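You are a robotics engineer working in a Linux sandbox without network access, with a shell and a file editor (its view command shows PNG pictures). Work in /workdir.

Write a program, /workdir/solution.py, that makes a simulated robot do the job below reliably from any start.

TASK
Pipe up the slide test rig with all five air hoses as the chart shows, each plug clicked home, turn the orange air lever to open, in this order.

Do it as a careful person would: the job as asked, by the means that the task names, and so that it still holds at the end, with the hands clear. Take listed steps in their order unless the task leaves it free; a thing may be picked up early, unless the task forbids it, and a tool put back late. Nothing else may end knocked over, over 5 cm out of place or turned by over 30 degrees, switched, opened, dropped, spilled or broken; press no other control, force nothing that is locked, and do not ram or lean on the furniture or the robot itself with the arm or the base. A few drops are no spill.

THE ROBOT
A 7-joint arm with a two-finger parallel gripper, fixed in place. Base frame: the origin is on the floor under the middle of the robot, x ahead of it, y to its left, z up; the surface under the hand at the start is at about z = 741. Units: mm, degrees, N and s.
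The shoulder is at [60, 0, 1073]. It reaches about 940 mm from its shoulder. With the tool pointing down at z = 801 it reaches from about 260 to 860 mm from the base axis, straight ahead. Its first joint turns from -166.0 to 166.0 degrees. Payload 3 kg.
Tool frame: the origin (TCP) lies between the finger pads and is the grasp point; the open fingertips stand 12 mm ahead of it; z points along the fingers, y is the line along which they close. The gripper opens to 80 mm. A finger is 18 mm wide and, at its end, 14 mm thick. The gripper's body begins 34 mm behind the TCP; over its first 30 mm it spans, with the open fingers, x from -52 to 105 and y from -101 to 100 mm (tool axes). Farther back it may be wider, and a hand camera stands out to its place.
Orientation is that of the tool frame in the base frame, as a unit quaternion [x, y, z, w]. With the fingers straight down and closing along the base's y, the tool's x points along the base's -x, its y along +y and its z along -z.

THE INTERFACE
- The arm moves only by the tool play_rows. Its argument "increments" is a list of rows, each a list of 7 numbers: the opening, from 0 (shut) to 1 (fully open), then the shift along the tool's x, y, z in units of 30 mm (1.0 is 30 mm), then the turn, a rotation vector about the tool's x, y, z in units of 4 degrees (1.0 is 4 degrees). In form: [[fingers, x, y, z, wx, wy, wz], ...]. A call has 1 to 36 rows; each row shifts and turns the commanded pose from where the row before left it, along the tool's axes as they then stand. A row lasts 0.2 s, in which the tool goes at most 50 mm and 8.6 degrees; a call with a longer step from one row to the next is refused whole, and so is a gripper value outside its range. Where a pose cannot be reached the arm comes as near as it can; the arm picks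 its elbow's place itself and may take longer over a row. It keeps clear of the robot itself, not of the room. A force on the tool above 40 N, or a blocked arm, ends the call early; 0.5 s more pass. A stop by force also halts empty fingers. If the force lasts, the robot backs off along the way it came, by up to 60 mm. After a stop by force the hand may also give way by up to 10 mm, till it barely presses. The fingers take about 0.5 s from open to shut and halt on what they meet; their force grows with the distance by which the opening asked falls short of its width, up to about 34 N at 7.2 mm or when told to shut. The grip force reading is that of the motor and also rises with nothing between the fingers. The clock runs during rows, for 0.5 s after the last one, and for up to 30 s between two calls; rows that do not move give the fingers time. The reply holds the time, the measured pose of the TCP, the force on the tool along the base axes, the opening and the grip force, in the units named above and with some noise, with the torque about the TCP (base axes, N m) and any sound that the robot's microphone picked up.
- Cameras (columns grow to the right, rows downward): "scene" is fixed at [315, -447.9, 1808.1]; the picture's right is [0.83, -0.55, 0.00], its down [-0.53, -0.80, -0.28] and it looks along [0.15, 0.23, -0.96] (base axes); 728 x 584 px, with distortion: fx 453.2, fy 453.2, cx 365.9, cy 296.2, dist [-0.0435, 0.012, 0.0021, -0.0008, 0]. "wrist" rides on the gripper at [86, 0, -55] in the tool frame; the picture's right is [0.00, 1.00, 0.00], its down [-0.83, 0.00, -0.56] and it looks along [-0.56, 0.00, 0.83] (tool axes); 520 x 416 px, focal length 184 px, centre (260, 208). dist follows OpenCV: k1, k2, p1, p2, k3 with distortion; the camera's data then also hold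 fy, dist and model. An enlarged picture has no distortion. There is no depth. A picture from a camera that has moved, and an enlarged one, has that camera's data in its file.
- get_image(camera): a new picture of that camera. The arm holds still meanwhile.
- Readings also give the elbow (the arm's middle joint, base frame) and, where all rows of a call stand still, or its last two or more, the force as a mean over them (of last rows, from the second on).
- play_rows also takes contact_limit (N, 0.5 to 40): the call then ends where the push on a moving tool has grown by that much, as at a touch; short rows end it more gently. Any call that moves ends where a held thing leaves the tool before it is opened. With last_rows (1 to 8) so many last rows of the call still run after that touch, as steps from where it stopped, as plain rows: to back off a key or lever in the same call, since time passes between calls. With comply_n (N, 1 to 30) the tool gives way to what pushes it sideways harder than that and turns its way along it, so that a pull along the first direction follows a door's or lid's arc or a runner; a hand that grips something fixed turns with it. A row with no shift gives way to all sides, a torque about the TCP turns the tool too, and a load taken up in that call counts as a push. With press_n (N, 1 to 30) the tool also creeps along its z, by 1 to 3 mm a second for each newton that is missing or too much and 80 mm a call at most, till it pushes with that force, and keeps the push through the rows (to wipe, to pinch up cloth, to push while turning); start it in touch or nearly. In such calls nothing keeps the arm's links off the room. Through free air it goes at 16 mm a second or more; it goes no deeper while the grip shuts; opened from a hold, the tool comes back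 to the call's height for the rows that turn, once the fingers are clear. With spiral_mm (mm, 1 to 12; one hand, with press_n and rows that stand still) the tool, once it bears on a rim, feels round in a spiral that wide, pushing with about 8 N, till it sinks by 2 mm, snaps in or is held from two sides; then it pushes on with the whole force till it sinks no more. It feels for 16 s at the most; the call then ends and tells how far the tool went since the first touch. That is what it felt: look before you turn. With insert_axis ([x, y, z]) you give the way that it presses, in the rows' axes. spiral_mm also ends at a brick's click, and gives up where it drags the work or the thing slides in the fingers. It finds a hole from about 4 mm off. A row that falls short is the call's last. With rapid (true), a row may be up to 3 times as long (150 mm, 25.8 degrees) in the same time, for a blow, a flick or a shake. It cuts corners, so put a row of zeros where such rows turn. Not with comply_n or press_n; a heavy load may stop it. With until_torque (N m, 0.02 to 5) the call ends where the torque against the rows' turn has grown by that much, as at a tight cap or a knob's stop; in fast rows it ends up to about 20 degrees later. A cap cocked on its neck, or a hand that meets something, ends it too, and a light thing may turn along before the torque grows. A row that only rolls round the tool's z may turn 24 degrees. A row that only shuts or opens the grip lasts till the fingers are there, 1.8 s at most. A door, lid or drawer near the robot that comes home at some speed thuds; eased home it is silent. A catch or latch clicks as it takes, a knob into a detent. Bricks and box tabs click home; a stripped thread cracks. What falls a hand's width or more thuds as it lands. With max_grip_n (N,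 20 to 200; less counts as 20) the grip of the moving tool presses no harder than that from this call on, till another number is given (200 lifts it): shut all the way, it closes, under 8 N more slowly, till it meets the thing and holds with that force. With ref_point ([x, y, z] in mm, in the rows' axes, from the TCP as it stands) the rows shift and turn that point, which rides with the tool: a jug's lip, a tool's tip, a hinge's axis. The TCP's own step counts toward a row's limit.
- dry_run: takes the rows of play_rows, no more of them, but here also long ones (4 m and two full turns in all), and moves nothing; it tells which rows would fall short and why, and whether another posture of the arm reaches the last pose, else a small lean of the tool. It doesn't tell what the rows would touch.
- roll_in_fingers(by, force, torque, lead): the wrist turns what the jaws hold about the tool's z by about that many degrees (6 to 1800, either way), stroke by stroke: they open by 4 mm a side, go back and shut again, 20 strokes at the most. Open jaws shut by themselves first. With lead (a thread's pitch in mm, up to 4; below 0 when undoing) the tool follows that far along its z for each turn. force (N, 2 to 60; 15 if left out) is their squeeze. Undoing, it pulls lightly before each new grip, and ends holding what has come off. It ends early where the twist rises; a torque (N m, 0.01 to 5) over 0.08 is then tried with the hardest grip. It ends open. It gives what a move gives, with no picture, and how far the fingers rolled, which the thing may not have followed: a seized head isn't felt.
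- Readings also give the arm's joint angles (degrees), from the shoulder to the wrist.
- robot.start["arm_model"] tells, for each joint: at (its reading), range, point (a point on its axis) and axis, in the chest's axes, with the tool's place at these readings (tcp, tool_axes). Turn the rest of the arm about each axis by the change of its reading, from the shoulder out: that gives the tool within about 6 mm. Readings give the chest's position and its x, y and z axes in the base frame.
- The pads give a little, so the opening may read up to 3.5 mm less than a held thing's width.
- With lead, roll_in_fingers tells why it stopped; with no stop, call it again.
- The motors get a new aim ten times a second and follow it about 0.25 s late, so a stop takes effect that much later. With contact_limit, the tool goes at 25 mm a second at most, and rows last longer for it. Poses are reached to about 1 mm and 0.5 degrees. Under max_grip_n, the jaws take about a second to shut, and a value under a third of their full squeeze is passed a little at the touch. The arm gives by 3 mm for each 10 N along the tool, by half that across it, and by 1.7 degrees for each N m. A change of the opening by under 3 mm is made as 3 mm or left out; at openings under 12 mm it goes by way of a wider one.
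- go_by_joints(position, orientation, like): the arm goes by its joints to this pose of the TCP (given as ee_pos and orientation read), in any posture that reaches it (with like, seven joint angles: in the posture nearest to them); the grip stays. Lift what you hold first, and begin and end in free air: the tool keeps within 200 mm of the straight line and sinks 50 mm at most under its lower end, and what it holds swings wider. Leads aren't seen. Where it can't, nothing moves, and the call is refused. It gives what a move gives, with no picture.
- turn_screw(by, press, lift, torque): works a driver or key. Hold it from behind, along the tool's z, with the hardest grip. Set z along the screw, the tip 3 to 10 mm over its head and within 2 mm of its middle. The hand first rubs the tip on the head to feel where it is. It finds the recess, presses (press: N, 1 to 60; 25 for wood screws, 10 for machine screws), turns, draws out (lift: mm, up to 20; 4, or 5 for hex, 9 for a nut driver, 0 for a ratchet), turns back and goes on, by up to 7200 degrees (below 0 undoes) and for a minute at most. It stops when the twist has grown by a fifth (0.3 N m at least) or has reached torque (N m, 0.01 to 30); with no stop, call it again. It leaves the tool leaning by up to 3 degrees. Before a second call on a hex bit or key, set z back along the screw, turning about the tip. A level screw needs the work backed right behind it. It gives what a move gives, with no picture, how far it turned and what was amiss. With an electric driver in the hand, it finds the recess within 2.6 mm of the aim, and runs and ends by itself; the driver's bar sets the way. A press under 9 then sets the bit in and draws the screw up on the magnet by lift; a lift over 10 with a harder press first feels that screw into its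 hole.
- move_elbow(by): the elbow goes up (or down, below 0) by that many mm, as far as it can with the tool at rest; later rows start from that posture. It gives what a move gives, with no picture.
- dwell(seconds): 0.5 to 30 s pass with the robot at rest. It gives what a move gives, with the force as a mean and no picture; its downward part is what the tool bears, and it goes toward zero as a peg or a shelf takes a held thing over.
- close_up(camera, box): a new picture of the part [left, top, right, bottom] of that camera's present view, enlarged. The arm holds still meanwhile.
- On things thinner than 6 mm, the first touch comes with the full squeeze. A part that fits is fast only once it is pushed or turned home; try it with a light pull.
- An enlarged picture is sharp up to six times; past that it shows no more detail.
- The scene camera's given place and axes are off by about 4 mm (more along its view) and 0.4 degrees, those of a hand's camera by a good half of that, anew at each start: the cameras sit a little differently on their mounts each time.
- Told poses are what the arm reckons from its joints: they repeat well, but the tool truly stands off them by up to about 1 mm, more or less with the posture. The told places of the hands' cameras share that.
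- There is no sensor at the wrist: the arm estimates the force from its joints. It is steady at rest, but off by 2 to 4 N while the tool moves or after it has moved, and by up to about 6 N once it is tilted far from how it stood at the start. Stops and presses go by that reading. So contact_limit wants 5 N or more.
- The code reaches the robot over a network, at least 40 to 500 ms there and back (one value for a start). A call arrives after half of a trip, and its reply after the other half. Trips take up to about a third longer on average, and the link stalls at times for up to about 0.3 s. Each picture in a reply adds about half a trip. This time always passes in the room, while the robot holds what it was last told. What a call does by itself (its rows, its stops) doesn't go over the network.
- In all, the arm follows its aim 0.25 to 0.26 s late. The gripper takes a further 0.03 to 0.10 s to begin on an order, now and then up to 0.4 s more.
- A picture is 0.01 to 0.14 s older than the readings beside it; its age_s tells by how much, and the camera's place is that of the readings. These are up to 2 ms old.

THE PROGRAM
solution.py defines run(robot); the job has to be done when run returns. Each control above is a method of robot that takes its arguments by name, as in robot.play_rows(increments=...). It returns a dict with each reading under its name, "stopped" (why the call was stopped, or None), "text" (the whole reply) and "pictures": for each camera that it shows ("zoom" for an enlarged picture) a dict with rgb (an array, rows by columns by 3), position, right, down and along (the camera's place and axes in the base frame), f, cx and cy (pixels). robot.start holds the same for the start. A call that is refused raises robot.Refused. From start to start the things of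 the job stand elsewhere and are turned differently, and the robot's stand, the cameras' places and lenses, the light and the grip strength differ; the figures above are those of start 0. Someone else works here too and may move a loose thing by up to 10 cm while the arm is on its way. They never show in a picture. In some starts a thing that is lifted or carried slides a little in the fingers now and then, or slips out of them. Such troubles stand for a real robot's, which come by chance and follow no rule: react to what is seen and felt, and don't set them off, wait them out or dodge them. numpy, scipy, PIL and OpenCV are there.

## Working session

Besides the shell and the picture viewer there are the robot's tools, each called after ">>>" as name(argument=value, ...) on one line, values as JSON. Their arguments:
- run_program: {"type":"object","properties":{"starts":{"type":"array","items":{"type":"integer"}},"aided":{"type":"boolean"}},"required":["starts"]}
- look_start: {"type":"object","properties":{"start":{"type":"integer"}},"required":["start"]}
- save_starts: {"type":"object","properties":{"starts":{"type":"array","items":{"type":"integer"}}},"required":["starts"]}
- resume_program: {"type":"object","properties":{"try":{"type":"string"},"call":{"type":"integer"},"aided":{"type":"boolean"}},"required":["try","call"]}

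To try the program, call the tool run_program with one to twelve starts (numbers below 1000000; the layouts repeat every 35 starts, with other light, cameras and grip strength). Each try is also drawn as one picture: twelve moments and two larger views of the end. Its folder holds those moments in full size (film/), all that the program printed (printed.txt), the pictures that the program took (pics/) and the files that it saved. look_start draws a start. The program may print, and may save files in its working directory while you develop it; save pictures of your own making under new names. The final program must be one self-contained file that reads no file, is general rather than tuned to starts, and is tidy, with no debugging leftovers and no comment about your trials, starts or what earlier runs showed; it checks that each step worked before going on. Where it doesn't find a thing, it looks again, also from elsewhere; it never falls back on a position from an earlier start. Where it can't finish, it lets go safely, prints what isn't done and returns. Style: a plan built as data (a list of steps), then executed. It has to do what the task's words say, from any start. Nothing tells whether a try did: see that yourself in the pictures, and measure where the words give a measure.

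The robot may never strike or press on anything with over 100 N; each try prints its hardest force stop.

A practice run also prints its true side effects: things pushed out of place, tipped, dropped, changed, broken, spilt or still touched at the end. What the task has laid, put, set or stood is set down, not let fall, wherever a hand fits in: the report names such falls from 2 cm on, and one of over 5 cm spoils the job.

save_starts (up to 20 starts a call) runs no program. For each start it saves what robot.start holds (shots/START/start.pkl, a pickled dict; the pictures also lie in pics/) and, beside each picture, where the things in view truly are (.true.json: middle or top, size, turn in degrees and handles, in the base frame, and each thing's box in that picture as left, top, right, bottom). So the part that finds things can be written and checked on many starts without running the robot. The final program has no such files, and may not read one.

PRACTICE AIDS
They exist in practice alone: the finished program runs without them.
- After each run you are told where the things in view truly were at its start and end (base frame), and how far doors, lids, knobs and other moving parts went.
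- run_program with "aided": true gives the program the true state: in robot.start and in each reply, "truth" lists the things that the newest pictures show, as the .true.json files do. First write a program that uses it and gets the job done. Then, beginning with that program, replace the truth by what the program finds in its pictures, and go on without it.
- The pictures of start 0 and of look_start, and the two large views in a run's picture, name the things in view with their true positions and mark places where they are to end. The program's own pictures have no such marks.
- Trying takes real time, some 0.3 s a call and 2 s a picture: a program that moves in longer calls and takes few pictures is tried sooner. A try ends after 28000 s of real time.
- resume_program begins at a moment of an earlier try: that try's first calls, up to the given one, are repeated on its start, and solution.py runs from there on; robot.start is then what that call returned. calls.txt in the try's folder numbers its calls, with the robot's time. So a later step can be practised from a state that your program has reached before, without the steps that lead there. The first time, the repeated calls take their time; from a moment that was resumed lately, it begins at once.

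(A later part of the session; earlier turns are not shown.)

```bash
cd /workdir; ls; wc -l src/*.py solution.py; cat tmp/mk.sh; ls runs
```

```text
pics
runs
shots
solution.py
src
start0
tmp
   120 src/a_head.py
   379 src/b_vision.py
   175 src/c_arm.py
   224 src/d_plan.py
   389 src/e_job.py
    87 src/z_dev.py
  1374 solution.py
  2748 total
#!/bin/bash
cd /workdir
if [ "$1" = clean ]; then cat src/[a-y]_*.py > solution.py; else cat src/[a-z]_*.py > solution.py; fi
python3 -c "import ast;ast.parse(open('solution.py').read())" && wc -l solution.py
002_start1
004_start6
005_start6
006_start6
007_start6
008_start6
009_start11
009_start28
009_start4
009_start6
010_start11
010_start4
010_start6
011_start6
012_start6
013_start6
014_start6
```

```bash
cd /workdir; cat src/a_head.py src/c_arm.py
```

```text
"""Pipe up the slide test rig as its chart shows, then open the air lever.

The work is done in the rig's frame: the origin is under port P on the face of
the rig, the first axis (a) runs into the rig, the second (u) to the left along
it, and the third is the height. Lengths are in mm and angles in degrees.
A tool pose is (a, u, z, yaw, tilt); a plug's pose is (a, u, z, heading, pitch).
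"""
import itertools
from dataclasses import dataclass

import cv2
import numpy as np
from scipy import ndimage, optimize
from scipy.spatial.transform import Rotation

# The rig, the hoses and the bench.
TABLE_Z = 741.0
HOSE_Z = TABLE_Z + 3.0
PLUG_Z = TABLE_Z + 6.5
PORT_Z = TABLE_Z + 41.0
RIG_TOP = TABLE_Z + 108.0
PORTS = {"AIR": 350.0, "OPEN A": 250.0, "SHUT A": 170.0, "A2": 70.0, "A4": 35.0,
         "P": 0.0, "B4": -35.0, "B2": -70.0, "SHUT B": -170.0, "OPEN B": -250.0}
CHART = [("blue", "A2", "SHUT A"), ("blue", "B2", "SHUT B"), ("yellow", "A4", "OPEN A"),
         ("yellow", "B4", "OPEN B"), ("red", "P", "AIR")]
PORT_COLOURS = {port: colour for colour, *ports in CHART for port in ports}
HOSE_LENGTH = {"blue": 315.0, "yellow": 455.0, "red": 625.0}
PLUG_HALF = 23.0
SEATED_A = -13.0
MAT_CENTRE = np.array([-175.0, 39.0])
MAT_HALF = np.array([128.0, 418.0])
LEVER_PIVOT = np.array([26.0, 350.0])
LEVER_ARM = 46.0
LEVER_Z = TABLE_Z + 104.0

# The hand, in the tool's frame.
CAMERA_PLACE = np.array([86.0, 0.0, -55.0])
CAMERA_AXES = np.array([[0.0, 1.0, 0.0], [-0.83, 0.0, -0.56], [-0.56, 0.0, 0.83]])
FINGER_WIDTH = 18.0
FINGER_THICKNESS = 14.0


class Setback(Exception):
    """A step did not turn out as planned."""


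# ---------------------------------------------------------------- geometry

def unit(heading):
    angle = np.radians(heading)
    return np.stack([np.cos(angle), np.sin(angle)], axis=-1)


def bearing(vector):
    return np.degrees(np.arctan2(vector[..., 1], vector[..., 0]))


def wrap(angle):
    return (angle + 180.0) % 360.0 - 180.0


def length(vector):
    return np.linalg.norm(vector, axis=-1)


def at_height(points, z):
    points = np.asarray(points, float)
    return np.concatenate([points, np.broadcast_to(z, points.shape[:-1])[..., None]], axis=-1)


def mesh(*axes):
    return np.stack(np.meshgrid(*axes, indexing="ij"), axis=-1)


def lattice(*axes):
    return mesh(*axes).reshape(-1, len(axes)).astype(float)


def tool_axes(yaw, tilt):
    """Fingers down, leaning forward by `tilt`, with the camera behind them."""
    return Rotation.from_euler("ZY", [yaw, -tilt], degrees=True).as_matrix() * [-1, 1, -1]


def plug_axis(pose):
    pitch = np.radians(pose[..., 4])
    return at_height(unit(pose[..., 3]) * np.cos(pitch)[..., None], np.sin(pitch))


def maximise(score, guess, spread, rounds=8, count=240):
    """Cross-entropy search; `score` rates an array of parameter rows."""
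    random = np.random.default_rng(0)
    mean, spread = np.array(guess, float), np.array(spread, float)
    cover = np.diag(spread ** 2)
    for _ in range(rounds):
        rows = random.multivariate_normal(mean, cover, count, method="eigh")
        best = rows[np.argsort(score(rows))[-count // 8:]]
        cover = 0.75 * (best - mean).T @ (best - mean) / len(best) + 0.25 * cover
        mean = best.mean(axis=0)
    return mean, float(score(mean[None])[0])


class Frame:
    """A level frame, placed and turned in the robot's base frame."""

    def __init__(self, x=0.0, y=0.0, yaw=0.0, z=0.0):
        self.origin = np.array([x, y, z], float)
        self.yaw = yaw
        self.axes = Rotation.from_euler("z", yaw, degrees=True).as_matrix()

    def to_base(self, points):
        return self.origin + np.asarray(points) @ self.axes.T

    def from_base(self, points):
        return (np.asarray(points) - self.origin) @ self.axes

    def moved(self, a, u, yaw, z=0.0):
        x, y, height = self.to_base([a, u, z])
        return Frame(x, y, self.yaw + yaw, height)


# --------------------------------------------------------------------- arm

class Joints:
    """The arm's kinematics, to tell which poses it takes with its elbow up."""

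    def __init__(self, start):
        model, chest = start["arm_model"], np.array(start["chest position"])
        self.at, self.range = np.array(model["at"]), np.array(model["range"])
        self.points, self.tcp = np.array(model["point"]) + chest, np.array(model["tcp"]) + chest
        self.axes = np.array(model["axis"]) / length(np.array(model["axis"]))[:, None]
        self.tool = np.array(model["tool_axes"]).T

    def forward(self, angles):
        """The tool's place and axes, and their Jacobian."""
        turns = Rotation.from_rotvec(self.axes * (angles - self.at)[:, None], degrees=True).as_matrix()
        turn, shift, axes, points = np.eye(3), np.zeros(3), [], []
        for axis, point, step in zip(self.axes, self.points, turns):
            axes.append(turn @ axis)
            points.append(turn @ point + shift)
            shift, turn = shift + turn @ (point - step @ point), turn @ step
        place, axes = turn @ self.tcp + shift, np.array(axes)
        return place, turn @ self.tool, np.vstack([np.cross(axes, place - points).T, 200 * axes.T])

    def solve(self, place, yaw, tilt):
        """Joint angles, with the arm in one upright plane, that come nearest to a base-frame pose.

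        Gives None if the pose is out of reach, or if its sideways lean would wring the wrist.
        """
        azimuth = bearing(place - self.points[0])
        outward, sideways = tilt * unit(yaw - azimuth)
        axes = tool_axes(azimuth, outward)
        angles = np.array([azimuth, 25, 0, 120, 0, 35, 0])
        for _ in range(25):
            now, turned, jacobian = self.forward(angles)
            error = np.r_[place - now, 200 * Rotation.from_matrix(axes @ turned.T).as_rotvec()]
            if length(error) < 3.0:
                angles[6] += azimuth - yaw
                spare = np.minimum(angles - self.range[:, 0], self.range[:, 1] - angles)
                wring = np.degrees(np.arctan2(abs(sideways), max(angles[5], 6.0)))
                return angles if spare.min() > 8 and wring < min(55, spare[6] + 15) else None
            jacobian[:, [2, 4]] = 0.0
            change = jacobian.T @ np.linalg.solve(jacobian @ jacobian.T + 100 * np.eye(6), error)
            angles = angles + np.clip(np.degrees(change), -20, 20)
        return None


class Arm:
    """Moves the tool and takes pictures, in the rig's frame."""

    def __init__(self, robot):
        self.robot = robot
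        self.joints = Joints(robot.start)
        self.frame, self.mount = Frame(), np.zeros(6)
        self.reading = robot.start
        self.opening = robot.start["grip_width"]
        self.aim = np.zeros(5)
        self.sounds = ""

    def call(self, control, **arguments):
        try:
            reply = getattr(self.robot, control)(**arguments)
        except self.robot.Refused as refusal:
            raise Setback(f"{control} was refused: {refusal}") from refusal
        self.sounds += "".join(line for line in reply["text"].splitlines() if line.startswith("heard"))
        if "ee_pos" in reply:
            self.reading = reply
        return reply

    def heard(self, sound):
        """Whether this sound came since the last time of asking."""
        answer = sound in self.sounds
        self.sounds = self.sounds.replace(sound, "")
        return answer

    @property
    def width(self):
        return self.reading["grip_width"]

    @property
    def force(self):
        return np.array(self.reading["contact_force"]) @ self.frame.axes

    @property
    def pose(self):
        axes = self.frame.axes.T @ Rotation.from_quat(self.reading["orientation"]).as_matrix()
        yaw = self.aim[3] + wrap(bearing(-axes[:, 0]) - self.aim[3])
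        return np.r_[self.frame.from_base(self.reading["ee_pos"]), yaw, -np.degrees(np.arcsin(axes[2, 0]))]

    def in_base(self, pose):
        return self.frame.to_base(pose[:3]), self.frame.axes @ tool_axes(*pose[3:])

    def posture(self, pose):
        return self.joints.solve(self.frame.to_base(pose[:3]), pose[3] + self.frame.yaw, pose[4])

    def rows(self, poses, pace, loaded=False):
        """Rows through the poses, at `pace` mm a row (one number, or one for each pose).

        With `loaded` they go on from the last aim, which a load keeps the tool away from.
        """
        if loaded:
            before, (place, axes) = self.aim, self.in_base(self.aim)
        else:
            before, place = self.pose, np.array(self.reading["ee_pos"])
            axes = Rotation.from_quat(self.reading["orientation"]).as_matrix()
        rows = []
        for pose, step in zip(np.array(poses, float), np.broadcast_to(pace, len(poses))):
            change = pose - before
            count = int(np.ceil(max(length(change[:3]) / step, length(change[3:]) / 8, 1)))
            for index in range(1, count + 1):
                next_place, next_axes = self.in_base(before + change * index / count)
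                turn = Rotation.from_matrix(axes.T @ next_axes).as_rotvec(degrees=True)
                shift = axes.T @ (next_place - place)
                rows.append([self.opening / 80, *(shift / 30).tolist(), *(turn / 4).tolist()])
                place, axes = next_place, next_axes
            before = pose
        return rows

    def can_follow(self, *poses):
        return "fall short" not in self.call("dry_run", increments=self.rows(poses, 60)[:36])["text"]

    def move(self, *poses, pace=48.0, opening=None, rest=0, loaded=False, **limits):
        """Go through the poses and rest for so many rows. Gives False if the arm was stopped."""
        self.opening = self.opening if opening is None else float(opening)
        rows = self.rows(poses, pace, loaded) + [[self.opening / 80] + [0] * 6] * rest
        self.aim = np.array(poses[-1], float) if poses else self.aim
        for first in range(0, len(rows), 36):
            if self.call("play_rows", increments=rows[first:first + 36], **limits)["stopped"]:
                self.aim = self.pose
                return False
        return True

    def travel(self, *poses, **options):
        """Move through free air, and make sure of having arrived."""
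        self.move(*poses, **options)
        miss = self.pose - poses[-1]
        if length(miss[:3]) > 5 or length(miss[3:]) > 4:
            raise Setback(f"the arm did not arrive ({self.reading['stopped']})")

    def swing(self, pose):
        """Go to a pose high above the bench by the joints, ending with the elbow up."""
        place, axes = self.in_base(pose)
        like = self.posture(pose)
        posture = {} if like is None else {"like": like.tolist()}
        self.call("go_by_joints", position=place.tolist(),
                  orientation=Rotation.from_matrix(axes).as_quat().tolist(), **posture)
        self.aim = np.array(pose, float)

    def grip(self, opening):
        self.move(opening=opening, rest=1)

    def view(self, picture):
        return View(picture, self.frame, self.mount)

    def zoom(self, box):
        return self.call("close_up", camera="wrist", box=[int(side) for side in box])["pictures"]["zoom"]

    def look_at(self, points):
        """An enlarged view from the hand of the part of its picture that holds these points."""
        wrist = self.robot.start["pictures"]["wrist"]
        rows, columns = wrist["rgb"].shape[:2]
        pose = self.pose
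        axes = tool_axes(*pose[3:])
        local = ((points - pose[:3]) @ axes - CAMERA_PLACE) @ CAMERA_AXES.T
        pixels = local[:, :2] / local[:, 2:] * wrist["f"] + [wrist["cx"], wrist["cy"]]
        size = np.array([columns, rows])
        half = size / 2 * np.clip((np.ptp(pixels, axis=0) / size).max(), 1 / 6, 1)
        middle = np.clip((pixels.min(axis=0) + pixels.max(axis=0)) / 2, half, size - half)
        return self.view(self.zoom([*(middle - half), *(middle + half)]))

    def look_wide(self):
        """Two enlarged halves of the hand's picture, joined."""
        left, right = self.zoom([10, 45, 260, 245]), self.zoom([260, 45, 510, 245])
        return self.view({**left, "rgb": np.hstack([left["rgb"], right["rgb"]])})
```

```bash
cd /workdir; cat src/d_plan.py
```

```text
# ---------------------------------------------------------------- planning

HAND = np.vstack([lattice([-18, 18], np.linspace(-101, 101, 21), [-34]),
                  lattice([-26, 26], [-101, 101], [-70, -100]),
                  lattice([-52, -31], [-16, 0, 16], [-45, -82]),
                  lattice([91], [-25, -12, 0, 12, 25], [-52]),
                  lattice([107], [-25, 25], [-73])])
HOLD_AT = -7.0
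GOOD_ENOUGH = 5.0


@dataclass
class Grasp:
    cost: float
    pose: np.ndarray
    opening: float
    flipped: bool = False


class Hold:
    """How a plug sits in the jaws."""

    def __init__(self, tool, plug):
        self.offset = (plug[:3] - tool[:3]) @ tool_axes(*tool[3:])
        self.turn = wrap(plug[3:] - tool[3:])

    @classmethod
    def as_planned(cls, tool):
        return cls(tool, np.r_[tool[:2] - HOLD_AT * unit(tool[3]), PLUG_Z, tool[3], 0])

    def plug(self, tool):
        return np.r_[tool[:3] + tool_axes(*tool[3:]) @ self.offset, tool[3:] + self.turn]

    def tool(self, tip, heading, tilt):
        """The tool's pose that puts the plug's tip at a place."""
        pose = np.r_[0, 0, 0, heading - self.turn[0], tilt]
        return pose + np.r_[tip - End(self.plug(pose)).point(PLUG_HALF), 0, 0]

    def tilt_for(self, port):
        """The tool's lean for pushing the plug into this port, or None if it needs a new grip."""
        tilt = np.clip(-self.turn[1], least_tilt(port), 27)
        ahead, _, height, _, pitch = self.plug(np.array([0, 0, 0, 0, tilt]))
        return tilt if abs(pitch) < 4.5 and 2.5 < ahead < 14 and -13 < height < 1 else None


def touch_height(tilt):
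    """The tool's height when its fingertips touch the mat."""
    return TABLE_Z + 1.2 + unit(tilt) @ [12.0, FINGER_WIDTH / 2]


def least_tilt(port):
    """The lean that keeps the hand's body off the valves and the lever when a plug goes home."""
    return 16.0 if port == "AIR" else 5.0 if 0 < abs(PORTS[port]) < 100 else 0.0


def best_tilt(port):
    return max(least_tilt(port) + 4, 12.0)


def hand_is_clear(pose, opening, plugged):
    """Whether the hand keeps off the rig and off the plugs in it."""
    reach = opening / 2 + FINGER_THICKNESS
    fingers = lattice([-9, 9], [-reach, -opening / 2, opening / 2, reach], [12, -15])
    a, u, z = (pose[:3] + np.vstack([HAND, fingers]) @ tool_axes(*pose[3:]).T).T
    hit = (a > -5) & (z < RIG_TOP)
    for port in plugged:
        hit |= (a > -48) & (np.abs(u - PORTS[port]) < 14) & (z < PORT_Z + 10)
    return not hit.any()


def jaw_clutter(sheet, clutter, own, place, yaw, opening):
    """Square millimetres of other things within the jaws, and of the thing itself under a finger."""
    reach = opening / 2 + FINGER_THICKNESS + 1
    local = lattice(np.arange(-10.0, 10.1, 2), np.arange(-reach, reach + 0.1, 1.5))
    points = place + local[:, :1] * unit(yaw) + local[:, 1:] * unit(yaw + 90)
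    under = np.abs(local[:, 1]) > opening / 2 - 1
    return 3.0 * (sheet.read(clutter, points).sum() + sheet.read(own, points[under]).sum())


def plug_grasps(scene, colour, end, stub, port):
    """Ways to take a plug from the table.

    Near the rig the hand comes down askew and the closing jaws turn the plug. A plug that points
    away from the rig is taken the wrong way round, to be laid down better.
    """
    sheet = scene.sheet
    clutter = scene.clutter(colour, stub, [end])
    own = np.zeros_like(clutter)
    sheet.draw(own, stub, 5, 1.0)
    options = []
    for skew, slide, flipped in itertools.product((0, -15, 15, -30, 30, -42, 42, -52, 52), (0, -3, 3), (False, True)):
        place = end.point(HOLD_AT + slide + abs(skew) / 12)[:2]
        yaw = wrap(end.pose[3] + skew + 180 * flipped)
        cosine, sine = unit(abs(skew))
        opening = min((FINGER_WIDTH * sine + 13) / cosine, 46) + 8
        cost = jaw_clutter(sheet, clutter, own, place, yaw, opening) / 15 + (skew / 30) ** 2 + 0.1 * abs(slide)
        for tilt in (0.0,) if flipped else (best_tilt(port), best_tilt(port) - 3, 5.0, 0.0):
            extra = 4.0 if flipped else 1.5 if tilt < least_tilt(port) else 0.05 * (best_tilt(port) - tilt)
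            options.append(Grasp(cost + extra, np.r_[place, touch_height(tilt) + 1.0, yaw, tilt], opening, flipped))
    return options


def feasible(arm, options, plugged):
    """The grasps that the hand has room and reach for, the cheapest first."""
    for grasp in sorted(options, key=lambda option: option.cost):
        if hand_is_clear(grasp.pose, grasp.opening, plugged) and arm.posture(grasp.pose) is not None:
            yield grasp


def hose_grasps(scene, colour, path, node):
    """Ways to pinch a hose at one node of its path."""
    sheet = scene.sheet
    near = path[max(node - 7, 0):node + 8]
    clutter = scene.clutter(colour, near)
    own = np.zeros_like(clutter)
    sheet.draw(own, near, 5, 1.0)
    heading = bearing(path[min(node + 2, len(path) - 1)] - path[max(node - 2, 0)])
    options = []
    for skew, turn in itertools.product((0, -25, 25, -45, 45), (0, 180)):
        yaw = wrap(heading + skew + turn)
        cosine, sine = unit(abs(skew))
        opening = (FINGER_WIDTH * sine + 5) / cosine + 12
        cost = (jaw_clutter(sheet, clutter, own, path[node], yaw, opening) / 15
                + (skew / 40) ** 2 + (yaw / 150) ** 2)
        for tilt in (0.0, 16.0):
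            options.append(Grasp(cost + tilt / 30, np.r_[path[node], touch_height(tilt) - 0.7, yaw, tilt], opening))
    return options


def place_cost(sheet, crowd, centres, headings):
    """How awkward it would be to take plugs that lie at these places."""
    cosine, sine = np.abs(np.moveaxis(unit(headings), -1, 0))
    room = np.maximum(101 * sine + 20 * cosine, 55) + 20
    cost = (np.maximum(room + centres[..., 0], 0) / 20) ** 2
    cost += (np.maximum(-centres[..., 0] - 280, 0) / 15) ** 2
    cost += (np.maximum(np.abs(centres[..., 1] - 60) - 360, 0) / 20) ** 2
    cost += 3.0 * ramp(np.abs(wrap(headings)), 85, 135)
    return cost + 30.0 * sheet.read(crowd, centres - 5 * unit(headings))


def trail(end, slack, start, targets):
    """Where a plug ends up, and its heading, when its hose is drawn from start to each target."""
    boot = np.tile(end.point(-PLUG_HALF)[:2], (len(targets), 1))
    centre = np.tile(end.pose[:2], (len(targets), 1))
    slack = max(0.93 * slack, length(boot[0] - start))
    for share in np.linspace(0.05, 1, 20):
        hand = start + share * (targets - start)
        span = length(boot - hand)[:, None]
        boot = hand + (boot - hand) * np.minimum(slack / span, 1.0)
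        centre = boot + PLUG_HALF * (centre - boot) / length(centre - boot)[:, None]
    return centre, bearing(centre - boot)


def plan_tug(arm, scene, hose, plugged, setbacks):
    """Where to pinch a hose and where to draw it so that its loose plugs come to lie well.

    Gives the node of the hose's path, the grasp and the tool's pose at the end, or None.
    """
    sheet, path = scene.sheet, hose.path
    crowd = cv2.GaussianBlur(scene.clutter(hose.colour, path, hose.ends), (0, 0), 15)
    arcs = np.r_[0, np.cumsum(length(np.diff(path, axis=0)))]
    shifts = np.vstack([far * unit(np.arange(0, 360, 20)) for far in (45, 75, 110, 150, 200, 250)])
    plans = []
    for node in range(3, len(path) - 3, 3):
        slacks = list(zip(hose.ends, (arcs[node], arcs[-1] - arcs[node])))
        if any(end.port and slack < 110 for end, slack in slacks) or path[node, 0] < -330:
            continue
        grasp = next(feasible(arm, hose_grasps(scene, hose.colour, path, node), plugged), None)
        if grasp is None:
            continue
        targets = path[node] + shifts
        cost = grasp.cost + setbacks(path[node]) + length(shifts) / 120
        cost += 100.0 * ((targets[:, 0] < -315) | (targets[:, 0] > -70))
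        turns, weights, centres = 0.0, 0.0, []
        for end, slack in slacks:
            boot = end.point(-PLUG_HALF)[:2]
            if end.port:
                cost += 100.0 * (length(targets - boot) > np.maximum(0.85 * slack - 15, length(path[node] - boot)))
                continue
            centre, heading = trail(end, slack, path[node], targets)
            cost += place_cost(sheet, crowd, centre, heading) + min(slack, 150) / 150
            turns = turns + wrap(bearing(centre - targets) - bearing(end.pose[:2] - path[node])) / slack ** 2
            weights += 1 / slack ** 2
            centres.append(centre)
        if len(centres) == 2:
            cost += 4.0 * ramp(length(centres[0] - centres[1]), 45, 20)
        for index in np.argsort(cost)[:8]:
            yaw = grasp.pose[3] + turns[index] / weights
            plans.append((cost[index], node, grasp, np.r_[targets[index], touch_height(0) + 6, yaw, 0]))
    for cost, node, grasp, goal in sorted(plans, key=lambda plan: plan[0]):
        goal[3] = np.clip(goal[3], -95, 130)
        if cost < 100 and hand_is_clear(goal, 20, plugged) and arm.posture(goal) is not None:
            return node, grasp, goal
    return None


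def free_spots(scene, hose, end, near, headings, setbacks):
    """Rows of (cost, a, u, heading) for laying down the plug `end`, the best first."""
    crowd = cv2.GaussianBlur(scene.clutter(hose.colour, hose.path, hose.ends), (0, 0), 15)
    spots = lattice(np.arange(-280, -69, 15), near[1] + np.arange(-150, 151, 15), headings)
    places, headings = spots[:, :2], spots[:, 2]
    cost = place_cost(scene.sheet, crowd, places, headings) + np.abs(wrap(headings)) / 40
    cost += length(places - near) / 80 + setbacks(places)
    for other in hose.ends:
        if other.port:
            span = length(places - PLUG_HALF * unit(headings) - other.point(-PLUG_HALF)[:2])
            cost += 100.0 * (span > HOSE_LENGTH[hose.colour] - 70)
        elif other is not end:
            cost += 5.0 * ramp(length(places - other.pose[:2]), 70, 30)
    return np.c_[cost, spots][np.argsort(cost)[:600]]


def assign_ports(hose, ports):
    """Pairs of a loose plug and its port, chosen so that the hose will not cross itself."""
    free = [port for port in sorted(ports, key=PORTS.get) if all(end.port != port for end in hose.ends)]
    loose = [end for end in hose.ends if end.port is None]
    if len(loose) == 2:
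        first, last = (end.pose[3] for end in hose.ends)
        headings = np.r_[first + 180, bearing(np.diff(hose.path[::2], axis=0)), last]
        if wrap(np.diff(headings)).sum() + wrap(first) - wrap(last) > 0:
            free.reverse()
    return list(zip(loose, free))
```

```bash
cd /workdir; cat src/e_job.py src/z_dev.py
```

```text
# --------------------------------------------------------------------- job

SURVEY_POSE = np.array([-91.0, 30.0, TABLE_Z + 366.0, 0.0, -22.0])
TABLE_LOW, TABLE_HIGH = (-380, -500), (0, 560)
CLEAR_Z = RIG_TOP + 20.0
CARRY_Z = PORT_Z + 24.0
PORT_VIEWS = [(-50, 0, 35, (-70, 70)), (-50, 0, -35, (-70, 70)), (-55, -190, 0, (-250, -170)),
              (-50, 270, 0, (170, 350))]


def changed(pose, **parts):
    """A copy of a tool pose with some of a, u, z, yaw and tilt replaced."""
    return np.array([parts.get(name, value) for name, value in zip(("a", "u", "z", "yaw", "tilt"), pose)], float)


class Fitter:
    """Carries out the steps of the plan."""

    def __init__(self, robot):
        self.arm = Arm(robot)
        self.plugged = {}
        self.failed_at = []
        self.scene = None

    # Finding the rig.

    def find_rig(self):
        arm = self.arm
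        pictures = itertools.chain(arm.robot.start["pictures"].values(), self.look_around())
        frame = next(filter(None, (find_mat(View(picture, Frame())) for picture in pictures)), None)
        if frame is None:
            raise Setback("the mat in front of the rig is not to be seen")
        arm.frame = frame
        arm.swing(changed(SURVEY_POSE, z=SURVEY_POSE[2] + 40))
        arm.frame = find_mat(View(arm.call("get_image", camera="wrist")["pictures"]["wrist"], Frame())) or frame

    def look_around(self):
        arm = self.arm
        for azimuth in (0, -50, 50):
            arm.swing(np.r_[400 * unit(azimuth), TABLE_Z + 450, azimuth, -15])
            for camera in ("wrist", "scene"):
                yield arm.call("get_image", camera=camera)["pictures"][camera]

    def measure_ports(self):
        """Fit the rig's place and the hand camera's mount to the ports, seen from several sides."""
        arm = self.arm
        sightings = []
        for index, (a, u, yaw, span) in enumerate([(-170, 0, 0, (-70, 70)), *PORT_VIEWS]):
            arm.travel([a, u, CLEAR_Z + (50 if index == 0 else 0), yaw, 14], opening=80, rest=1)
            view = arm.look_at(lattice([0], [span[0] - 45, span[1] + 45], [PORT_Z - 25, PORT_Z + 25]))
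            if index == 0:
                shift = find_port_row(view)
                if shift is None:
                    raise Setback("the valve block's ports are not to be seen")
                arm.frame = arm.frame.moved(*shift, 0.0)
                view = arm.view(view.picture)
            for port in (u for u in PORTS.values() if span[0] <= u <= span[1]):
                bore = find_bore(view, port, 6)
                if bore is not None:
                    sightings.append((view.picture, port, view.project(bore)))
            arm.frame, arm.mount, misfit = adjust(arm.frame, arm.mount, sightings) if index > 1 else (
                arm.frame, arm.mount, 0)
        if len(sightings) < 12 or misfit > 2.0:
            raise Setback("the ports could not be measured")

    # Looking at the table.

    def rise(self):
        pose = self.arm.pose
        return [changed(pose, z=CLEAR_Z)] if pose[2] < CLEAR_Z else []

    def survey(self, aside=0.0):
        """Look over the whole table, and note which ports hold their plugs."""
        arm, pose = self.arm, changed(SURVEY_POSE, u=SURVEY_POSE[1] + aside)
        arm.move(*self.rise(), pose, rest=1)
        if np.abs(arm.reading["joint angles"])[[2, 4]].max() > 40 or length(arm.pose - pose) > 5:
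            arm.swing(pose)
        self.scene = Scene(arm.look_wide(), TABLE_LOW, TABLE_HIGH, PORT_COLOURS)
        self.plugged = {end.port: end for ends in self.scene.ends.values() for end in ends if end.port}

    def is_home(self, port):
        return port in self.plugged and self.plugged[port].pose[0] > SEATED_A - 2.2

    def look_down(self, place, yaw):
        """Look straight down on a place from near by, so that heights do not mislead."""
        arm = self.arm
        poses = [np.r_[place + 72 * unit(turn), TABLE_Z + 145, turn, -10] for turn in (yaw, yaw / 2, 0)]
        pose = next((pose for pose in poses if arm.posture(pose) is not None), np.r_[place, TABLE_Z + 145, 0, 0])
        arm.travel(pose, opening=40, rest=1)
        view = arm.look_at(at_height(place + 72 * unit(np.arange(0, 360, 30)), HOSE_Z))
        return Scene(view, np.round(place) - 90, np.minimum(np.round(place) + 90, [0, np.inf]), {})

    def setbacks(self, places):
        return sum(3.0 * (length(places - other) < 15) for other in self.failed_at)

    # Handling plugs and hoses.

    def take(self, options):
        """Come straight down on the best of these grasps and shut the jaws."""
        arm = self.arm
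        tried = []
        for grasp in feasible(arm, options, self.plugged):
            pose = grasp.pose
            if len(tried) < 6 and all(length(pose[3:] - other) > 1 for other in tried):
                tried.append(pose[3:])
                if arm.can_follow(changed(pose, z=CLEAR_Z), pose):
                    break
        else:
            raise Setback("the hand cannot get there")
        arm.travel(changed(pose, z=CLEAR_Z), changed(pose, z=pose[2] + 45), changed(pose, z=pose[2] + 14),
                   pace=(48, 40, 16), opening=grasp.opening)
        arm.move(pose, pace=5, contact_limit=6)
        if arm.pose[2] > pose[2] + 6:
            raise Setback("a finger came down on something")
        arm.grip(0)
        return grasp

    def way_out(self, yaw):
        """Poses that lift the hand and bring it far enough from the rig to turn to this yaw."""
        lifted = changed(self.arm.pose, z=CARRY_Z)
        turning = np.linspace(lifted[3], yaw, 12)
        for a in np.arange(lifted[0], lifted[0] - 130, -10):
            if all(hand_is_clear(changed(lifted, a=a, yaw=between), 14, ()) for between in turning):
                break
        return [lifted, changed(lifted, a=a)]

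    def set_down(self, pose, opening):
        """Carry what is held to a pose on the table, and let go of it there."""
        arm = self.arm
        arm.travel(*self.way_out(pose[3]), changed(pose, z=CARRY_Z), changed(pose, z=pose[2] + 14), pace=28)
        arm.move(pose, pace=5, contact_limit=6)
        arm.grip(opening)

    def tug(self, hose):
        """Draw a hose along the table so that its plugs can be taken."""
        plan = plan_tug(self.arm, self.scene, hose, self.plugged, self.setbacks)
        if plan is None:
            raise Setback(f"the {hose.colour} hose offers no hold")
        node, grasp, goal = plan
        self.failed_at.append(grasp.pose[:2])
        scene = self.look_down(grasp.pose[:2], grasp.pose[3])
        path, node = hose.path[max(node - 12, 0):node + 13], min(node, 12)
        tint = cv2.GaussianBlur(scene.sheet.maps[hose.colour], (0, 0), 1.5)
        shifts = lattice(np.arange(-15, 16), np.arange(-15, 16))
        match = scene.sheet.read(tint, path[max(node - 4, 0):node + 5] + shifts[:, None]).mean(axis=1)
        best = (match - 0.01 * length(shifts)).argmax()
        if match[best] < 0.5:
            raise Setback(f"the {hose.colour} hose is no longer where it was")
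        self.take([option for option in hose_grasps(scene, hose.colour, path + shifts[best], node)
                   if abs(option.pose[3] - grasp.pose[3]) < 50])
        if not 0.8 < self.arm.width < 6:
            raise Setback(f"the jaws missed the {hose.colour} hose")
        self.set_down(goal, 20)
        self.failed_at.pop()

    def turn_round(self, hose, end):
        """Lay down a plug that is held the wrong way round, pointing more nearly to the rig."""
        yaws = np.arange(-120, 166, 15)
        spots = free_spots(self.scene, hose, end, end.pose[:2], yaws + 180, self.setbacks)
        options = [Grasp(cost, np.array([a, u, touch_height(0) + 1.5, heading - 180, 0]), 22)
                   for cost, a, u, heading in spots]
        spot = next(feasible(self.arm, options, self.plugged), None)
        if spot is None:
            raise Setback(f"there is no room to turn the {hose.colour} plug round")
        self.set_down(spot.pose, 22)

    def regrip(self, hose, end, hold, port):
        """Lay the held plug on a free spot near its port and take it anew. Gives the new hold."""
        arm = self.arm
        old_tilt, tilt = np.clip(-hold.turn[1], 0, 20), best_tilt(port)
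        for _, a, u, heading in free_spots(self.scene, hose, end, np.array([-90, PORTS[port]]),
                                           np.arange(-45, 46, 15), self.setbacks):
            laid = hold.tool(np.r_[[a, u] + PLUG_HALF * unit(heading), PLUG_Z + 0.5], heading, old_tilt)
            laid[2] = max(laid[2], touch_height(old_tilt) + 0.5)
            anew = np.r_[[a, u] + HOLD_AT * unit(heading), touch_height(tilt) + 1.0, heading, tilt]
            if all(hand_is_clear(pose, 20, self.plugged) and arm.posture(pose) is not None for pose in (laid, anew)):
                break
        else:
            raise Setback(f"there is no room to take the {hose.colour} plug anew")
        self.set_down(laid, 20)
        arm.travel(changed(arm.pose, z=anew[2] + 3), changed(anew, z=anew[2] + 3), pace=5)
        arm.move(anew, pace=3, contact_limit=6)
        arm.grip(0)
        return Hold.as_planned(arm.pose)

    def plug_in(self, hose, end, grasp, port):
        """Take one plug and push it home in its port."""
        arm, colour = self.arm, hose.colour
        self.failed_at.append(end.pose[:2])
        scene = self.look_down(end.pose[:2], grasp.pose[3])
        near = [other for other in scene.ends[colour] if length(other.pose[:2] - end.pose[:2]) < (12 if end.seen else 45)
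                and (end.seen or length(other.pose[:2] - hose.ends[0].pose[:2]) > 12)]
        if not near:
            raise Setback(f"the {colour} plug is not where it was expected")
        plug = min(near, key=lambda other: length(other.pose[:2] - end.pose[:2]))
        stub = trace_hose(scene.sheet, colour, plug.point(-PLUG_HALF - 1)[:2], plug.pose[3] + 180, [], 40)[None][1]
        options = plug_grasps(scene, colour, plug, stub, port)
        grasp = self.take([option for option in options if option.cost < grasp.cost + 5])
        hold = Hold.as_planned(arm.pose)
        for regrips in range(3):
            if not 9.5 < arm.width < 14:
                raise Setback(f"the jaws are not cleanly on the {colour} plug")
            if grasp.flipped:
                return self.turn_round(hose, end)
            if hold.tilt_for(port) is not None:
                hold = self.insert(colour, port, hold)
            if hold is None:
                return self.failed_at.pop()
            if regrips < 2:
                hold = self.regrip(hose, end, hold, port)
        raise Setback(f"the {colour} plug does not go into {port}")

    def sight(self, colour, port, hold):
        """How the plug sits in the jaws and where the port's bore is, from one picture."""
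        arm = self.arm
        expected = hold.plug(arm.pose)
        view = arm.look_at(np.vstack([lattice([0], PORTS[port] + np.array([-9, 9]), [PORT_Z - 9, PORT_Z + 9]),
                                      expected[:3] + lattice([-28], [-10, 10], [-10, 8])]))
        plug, sharpness = fit_plug(view, colour, expected, [3.5, 1, 2.5, 1.5, 6], held=True)
        if sharpness < 0.55 or abs(plug[4] - expected[4]) > 8 or length(plug[:3] - expected[:3]) > 5:
            plug, sharpness = fit_plug(view, colour, plug, [3.5, 1, 2.5, 1.5, 6], held=True)
        if sharpness < 0.4:
            raise Setback(f"the {colour} plug is not to be seen properly in the jaws")
        bore = find_bore(view, PORTS[port], 3.5)
        return Hold(arm.pose, plug), np.array([0, PORTS[port], PORT_Z]) if bore is None else bore

    def insert(self, colour, port, hold):
        """Carry the held plug to the port and push till it clicks; else give how it is still held."""
        arm = self.arm
        front = hold.tool([-38, PORTS[port], PORT_Z - 2], 0, hold.tilt_for(port))
        arm.travel(*self.way_out(0), changed(front, a=-110, z=CARRY_Z), front, pace=32, rest=1)
        for _ in range(2):
            if arm.width < 9:
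                raise Setback(f"the {colour} plug slipped out of the jaws")
            hold, bore = self.sight(colour, port, hold)
            if hold.tilt_for(port) is None:
                break
            home = hold.tool(bore + [SEATED_A + PLUG_HALF, 0, 0.7], 0, hold.tilt_for(port))
            if self.push(home):
                return None
            arm.travel(changed(home, a=home[0] - 20), front, pace=10, loaded=True, rest=1)
        return hold

    def push(self, home):
        """Push the held plug to the pose `home`, and past it till it clicks; then let go."""
        arm = self.arm
        arm.heard("snap")
        if not arm.move(changed(home, a=home[0] - 15), changed(home, a=home[0] - 5), pace=(10, 2.5)):
            return False
        if arm.pose[0] < home[0] - 8.3:
            return False
        for depth in (8.0, 11.0):
            arm.move(changed(home, a=home[0] + depth), pace=2.5, loaded=True)
            if arm.heard("snap"):
                arm.move(changed(arm.aim, a=arm.pose[0] - 1), pace=5, loaded=True)
                arm.grip(22)
                return True
            if arm.force[0] < -26 or arm.reading["stopped"]:
                break
        return False

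    def reseat(self, port):
        """Push home a plug that sticks in its port but has not clicked."""
        arm, plug = self.arm, self.plugged[port].pose
        pose = np.array([plug[0] + HOLD_AT, PORTS[port], PORT_Z + 7, 0, best_tilt(port)])
        arm.travel(changed(pose, a=-80, z=CLEAR_Z), changed(pose, z=CLEAR_Z), changed(pose, z=pose[2] + 25), opening=22)
        arm.move(pose, pace=5, contact_limit=6)
        arm.grip(0)
        if not 9.5 < arm.width < 14:
            raise Setback(f"the jaws are not cleanly on the plug in {port}")
        hold = Hold(arm.pose, plug)
        arm.travel(changed(arm.pose, a=-68), pace=8)
        if self.insert(PORT_COLOURS[port], port, hold) is not None:
            raise Setback(f"the plug in {port} does not click home")

    def let_go(self):
        """Put down whatever is in the jaws, and raise the hand."""
        arm = self.arm
        if arm.opening == 0:
            pose = arm.pose
            if arm.width > 0.8 and pose[2] > touch_height(pose[4]) + 10:
                pose = changed(pose, a=min(pose[0], -110))
                arm.move(pose, pace=15)
                arm.move(changed(pose, z=touch_height(pose[4]) + 2), pace=5, contact_limit=6)
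            arm.grip(min(max(arm.width + 10, 22), 80))
        if self.rise():
            arm.move(*self.rise(), pace=25)

    # The steps of the plan.

    def pick_hose(self, colour, ports):
        """The hose that is already in one of these ports, or else the loose one nearest to them."""
        hoses = [hose for hose in self.scene.hoses(colour) if all(end.port in (None, *ports) for end in hose.ends)]
        if not hoses:
            raise Setback(f"no {colour} hose is to be seen")
        middle = np.mean([PORTS[port] for port in ports])
        return min(hoses, key=lambda hose: (all(end.port is None for end in hose.ends),
                                            abs(hose.path[:, 1].mean() - middle) + 100 * (not hose.whole)))

    def advance(self, colour, ports, patience):
        """Do the one next thing that brings this hose nearer to its ports."""
        for port in ports:
            if port in self.plugged and not self.is_home(port):
                return self.reseat(port)
        hose = self.pick_hose(colour, ports)
        options = []
        for end, port in assign_ports(hose, ports):
            grasps = plug_grasps(self.scene, colour, end, hose.leaving(end)[:10], port)
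            for grasp in itertools.islice(feasible(self.arm, grasps, self.plugged), 1):
                grasp.cost = grasp.cost if end.seen else GOOD_ENOUGH - 1
                options.append((grasp.cost + self.setbacks(end.pose[:2]) + 0.5 * (port != ports[0]), end, grasp, port))
        best = min(options, key=lambda option: option[0], default=None)
        if best is not None and best[0] < GOOD_ENOUGH + patience:
            return self.plug_in(hose, *best[1:])
        return self.tug(hose)

    def connect(self, colour, *ports):
        for attempt in range(14):
            try:
                if self.scene is None:
                    self.survey((0, 0, 0, 0, 90, -90)[attempt % 6])
                if all(self.is_home(port) for port in ports):
                    return
                self.advance(colour, ports, max(attempt - 4, 0))
            except Setback as setback:
                print(f"{' - '.join(ports)}: {setback}")
                self.let_go()
            self.scene = None
        raise Setback(f"the {colour} hose could not be plugged into {' and '.join(ports)}")

    def check_hoses(self):
        """Put right whatever has come out again."""
        for _ in range(4):
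            undone = [hose for hose in CHART if not all(self.is_home(port) for port in hose[1:])]
            if not undone:
                return
            for hose in undone:
                self.connect(*hose)
        raise Setback("the plugs do not all stay home")

    def lever_angle(self):
        """How far the lever is turned from shut, as seen from above, or None."""
        arm = self.arm
        arm.travel(*self.rise(), np.r_[LEVER_PIVOT + [-20, -10], LEVER_Z + 110, 0, -10], opening=80, rest=1)
        view = arm.look_at(at_height(LEVER_PIVOT + 75 * unit(np.arange(0, 360, 30)), LEVER_Z))
        angles = np.arange(-20.0, 111)
        spokes = LEVER_PIVOT + np.arange(20, 52, 4)[:, None, None] * unit(-90 - angles)
        orange = view.sample("orange", at_height(spokes, LEVER_Z - 2)).mean(axis=0)
        return angles[orange > 0.85 * orange.max()].mean() if orange.max() > 0.6 else None

    def open_lever(self):
        arm = self.arm

        def grip_at(angle):
            return np.r_[LEVER_PIVOT + LEVER_ARM * unit(-90 - angle), LEVER_Z, 90 - angle, 0]

        for _ in range(4):
            angle = self.lever_angle()
            if angle is None:
                continue
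            if angle > 84:
                arm.move(SURVEY_POSE)
                return
            arm.travel(changed(grip_at(angle), z=LEVER_Z + 60), changed(grip_at(angle), z=LEVER_Z + 30), opening=32)
            arm.move(grip_at(angle), pace=5, contact_limit=8)
            arm.grip(0)
            arm.move(*[grip_at(turned) for turned in np.linspace(angle, 92, 16)[1:]])
            arm.grip(32)
            arm.move(changed(arm.pose, z=LEVER_Z + 60), pace=20)
        raise Setback("the lever is not seen to be open")


PLAN = [("find_rig",),
        ("measure_ports",),
        *[("connect", *hose) for hose in CHART],
        ("check_hoses",),
        ("open_lever",)]


def run(robot):
    fitter = Fitter(robot)
    for index, (action, *details) in enumerate(PLAN):
        try:
            getattr(fitter, action)(*details)
        except Setback as setback:
            fitter.let_go()
            print(f"Stopped: {setback}. Not done:", "; ".join(" ".join(step) for step in PLAN[index:]))
            return
    print("All five hoses are plugged in and the air lever is open.")


# ===== development only =====
import pickle as _pickle, time as _time, functools as _ft, traceback as _tb
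np.set_printoptions(precision=1, suppress=True, linewidth=220)
_LOG = []
_ST = {'t': 0.0, 'n': 0, 'truth': None}
def _say(*a): print(f"[{_ST['t']:.0f}s c{len(_LOG)} p{_ST['n']}]", *a, flush=True)
class _Rec:
    def __init__(s, r): s._r = r; s.start = r.start; s.Refused = r.Refused
    def __getattr__(s, name):
        def f(**kw):
            rep = getattr(s._r, name)(**kw)
            _ST['t'] = rep.get('time', _ST['t']); _ST['n'] += len(rep.get('pictures') or {})
            if rep.get('truth'): _ST['truth'] = rep['truth']
            c = dict(rep); c['pictures'] = {k: {**p, 'rgb': None} for k, p in (rep.get('pictures') or {}).items()}
            _LOG.append((name, kw, c))
            heard = [l for l in rep['text'].splitlines() if l.startswith('heard')]
            if rep['stopped'] or (heard and heard != ['heard: snap']): _say('   ', name, str(rep['stopped'])[:70], heard, 'F', rep.get('contact_force'))
            return rep
        return f
def _wrap(cls, name, before=None, after=None):
    g = getattr(cls, name)
    @_ft.wraps(g)
    def f(self, *a, **k):
        if before: before(self, *a, **k)
        r = g(self, *a, **k)
        if after: after(self, r, *a, **k)
        return r
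    setattr(cls, name, f)
def _flat(view, low, high):
    P = at_height(mesh(np.arange(low[0], high[0]), np.arange(low[1], high[1])), HOSE_Z)
    return cv2.remap(view.picture['rgb'], view.project(P).astype('f4'), None, cv2.INTER_LINEAR)
_SV = []
def _after_survey(self, r, *a):
    sc = self.scene
    im = _flat(sc.sheet.view, TABLE_LOW, (25, TABLE_HIGH[1]))
    for c, es in sc.ends.items():
        for e in es:
            p = sc.sheet.view.cast(np.array([e.point(22), e.point(36)]), HOSE_Z)
            sc.sheet.draw(im, p, 2, (0, 255, 255) if e.port else (255, 0, 255))
    _SV.append([im, f"{len(_SV)} c{len(_LOG)}"])
    _say(f'survey {len(_SV)-1}', ' '.join(f"{c[0]}:" + ','.join(f"{e.port}({e.pose[0]:.0f})" if e.port else f"({e.pose[0]:.0f} {e.pose[1]:.0f} {e.pose[3]:.0f})" for e in es) for c, es in sc.ends.items()))
_wrap(Fitter, 'survey', after=_after_survey)
def _after_pick(self, h, *a):
    self.scene.sheet.draw(_SV[-1][0], h.path, 1, (255, 255, 255))
    if not h.whole: _say('hose not whole', [e.seen for e in h.ends])
_wrap(Fitter, 'pick_hose', after=_after_pick)
def _b_plug(self, hose, end, grasp, port):
    _say('PLUG', hose.colour, port, end.pose[[0, 1, 3]], f'cost {grasp.cost:.1f}', grasp.pose, grasp.flipped)
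    _SV[-1][1] += ' plug ' + port
    self.scene.sheet.draw(_SV[-1][0], end.pose[:2] + 26 * unit(np.arange(0, 361, 20)), 1, (255, 255, 255))
_wrap(Fitter, 'plug_in', before=_b_plug)
_wrap(Fitter, 'tug', before=lambda self, h, *a: _say('TUG', h.colour))
def _b_down(self, pose, *a):
    _say('  set down', pose); _SV[-1][1] += ' down'
    self.scene.sheet.draw(_SV[-1][0], np.array([self.arm.pose[:2], pose[:2]]), 2, (255, 128, 255))
_wrap(Fitter, 'set_down', before=_b_down)
_wrap(Fitter, 'take', after=lambda self, g, o: _say(f'  took cost {g.cost:.1f}', g.pose, f'open {g.opening:.0f} dz {self.arm.pose[2]-g.pose[2]:.1f} w', self.arm.width, 'j', np.array(self.arm.reading['joint angles']).round()))
_wrap(Fitter, 'sight', after=lambda self, r, c, port, e: _say('  sight', r[0].plug(self.arm.pose) - np.r_[self.arm.pose[:4], 0], f'tilt {self.arm.pose[4]:.0f}', 'bore', r[1][1:] - [PORTS[port], PORT_Z], 'w', self.arm.width))
def _after_move(self, r, *poses, **k):
    if k.get('pace') in (2.5, (10, 2.5)): _ST.setdefault('push', []).append(f"{poses[-1][0]-_ST['home'][0]:.0f}:" + str(np.r_[(self.pose - _ST['home'])[[0, 2]], self.force[[0, 2]]]))
_wrap(Arm, 'move', after=_after_move)
_wrap(Fitter, 'push', before=lambda self, h: _ST.update(home=h, push=[]), after=lambda self, r, h: _say('  push', r, *_ST['push']))
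_wrap(Fitter, 'measure_ports', after=lambda self, r: _say('frame', self.arm.frame.origin, round(self.arm.frame.yaw, 2), 'mount', self.arm.mount))
_wrap(Fitter, 'regrip', before=lambda self, *a: _say('  REGRIP'), after=lambda self, r, *a: _say('  regripped w', self.arm.width, self.arm.pose))
_wrap(Fitter, 'reseat', before=lambda self, p: _say('RESEAT', p))
_wrap(Fitter, 'lever_angle', after=lambda self, r: _say('lever', r))
_wrap(Arm, 'can_follow', after=lambda self, r, *p: r or _say('  dry run fails', p[-1]))
_wrap(Arm, 'swing', before=lambda self, p: _say('  swing', self.reading['joint angles']))
_run = run
def run(robot):
    t0 = _time.time()
    try:
        _run(_Rec(robot))
    except Exception:
        print(_tb.format_exc()[-1500:])
    _say('END real', round(_time.time() - t0), 'cpu', round(_time.process_time()))
    if type(robot).__name__ == 'Replay': return
    _pickle.dump(({k: v for k, v in robot.start.items() if k != 'pictures'}, _LOG), open('log.pkl', 'wb'))
    ims = []
    for im, label in _SV:
        im = cv2.resize(im[::-1, ::-1], None, fx=0.62, fy=0.62, interpolation=cv2.INTER_AREA)
        cv2.putText(im, label, (5, im.shape[0] - 6), 0, 0.55, (0, 0, 255), 2); ims.append(im)
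    if ims:
        ims += [ims[0] * 0] * (-len(ims) % 3)
        cv2.imwrite('surveys.png', np.vstack([np.hstack(ims[k:k + 3]) for k in range(0, len(ims), 3)])[:, :, ::-1])
```

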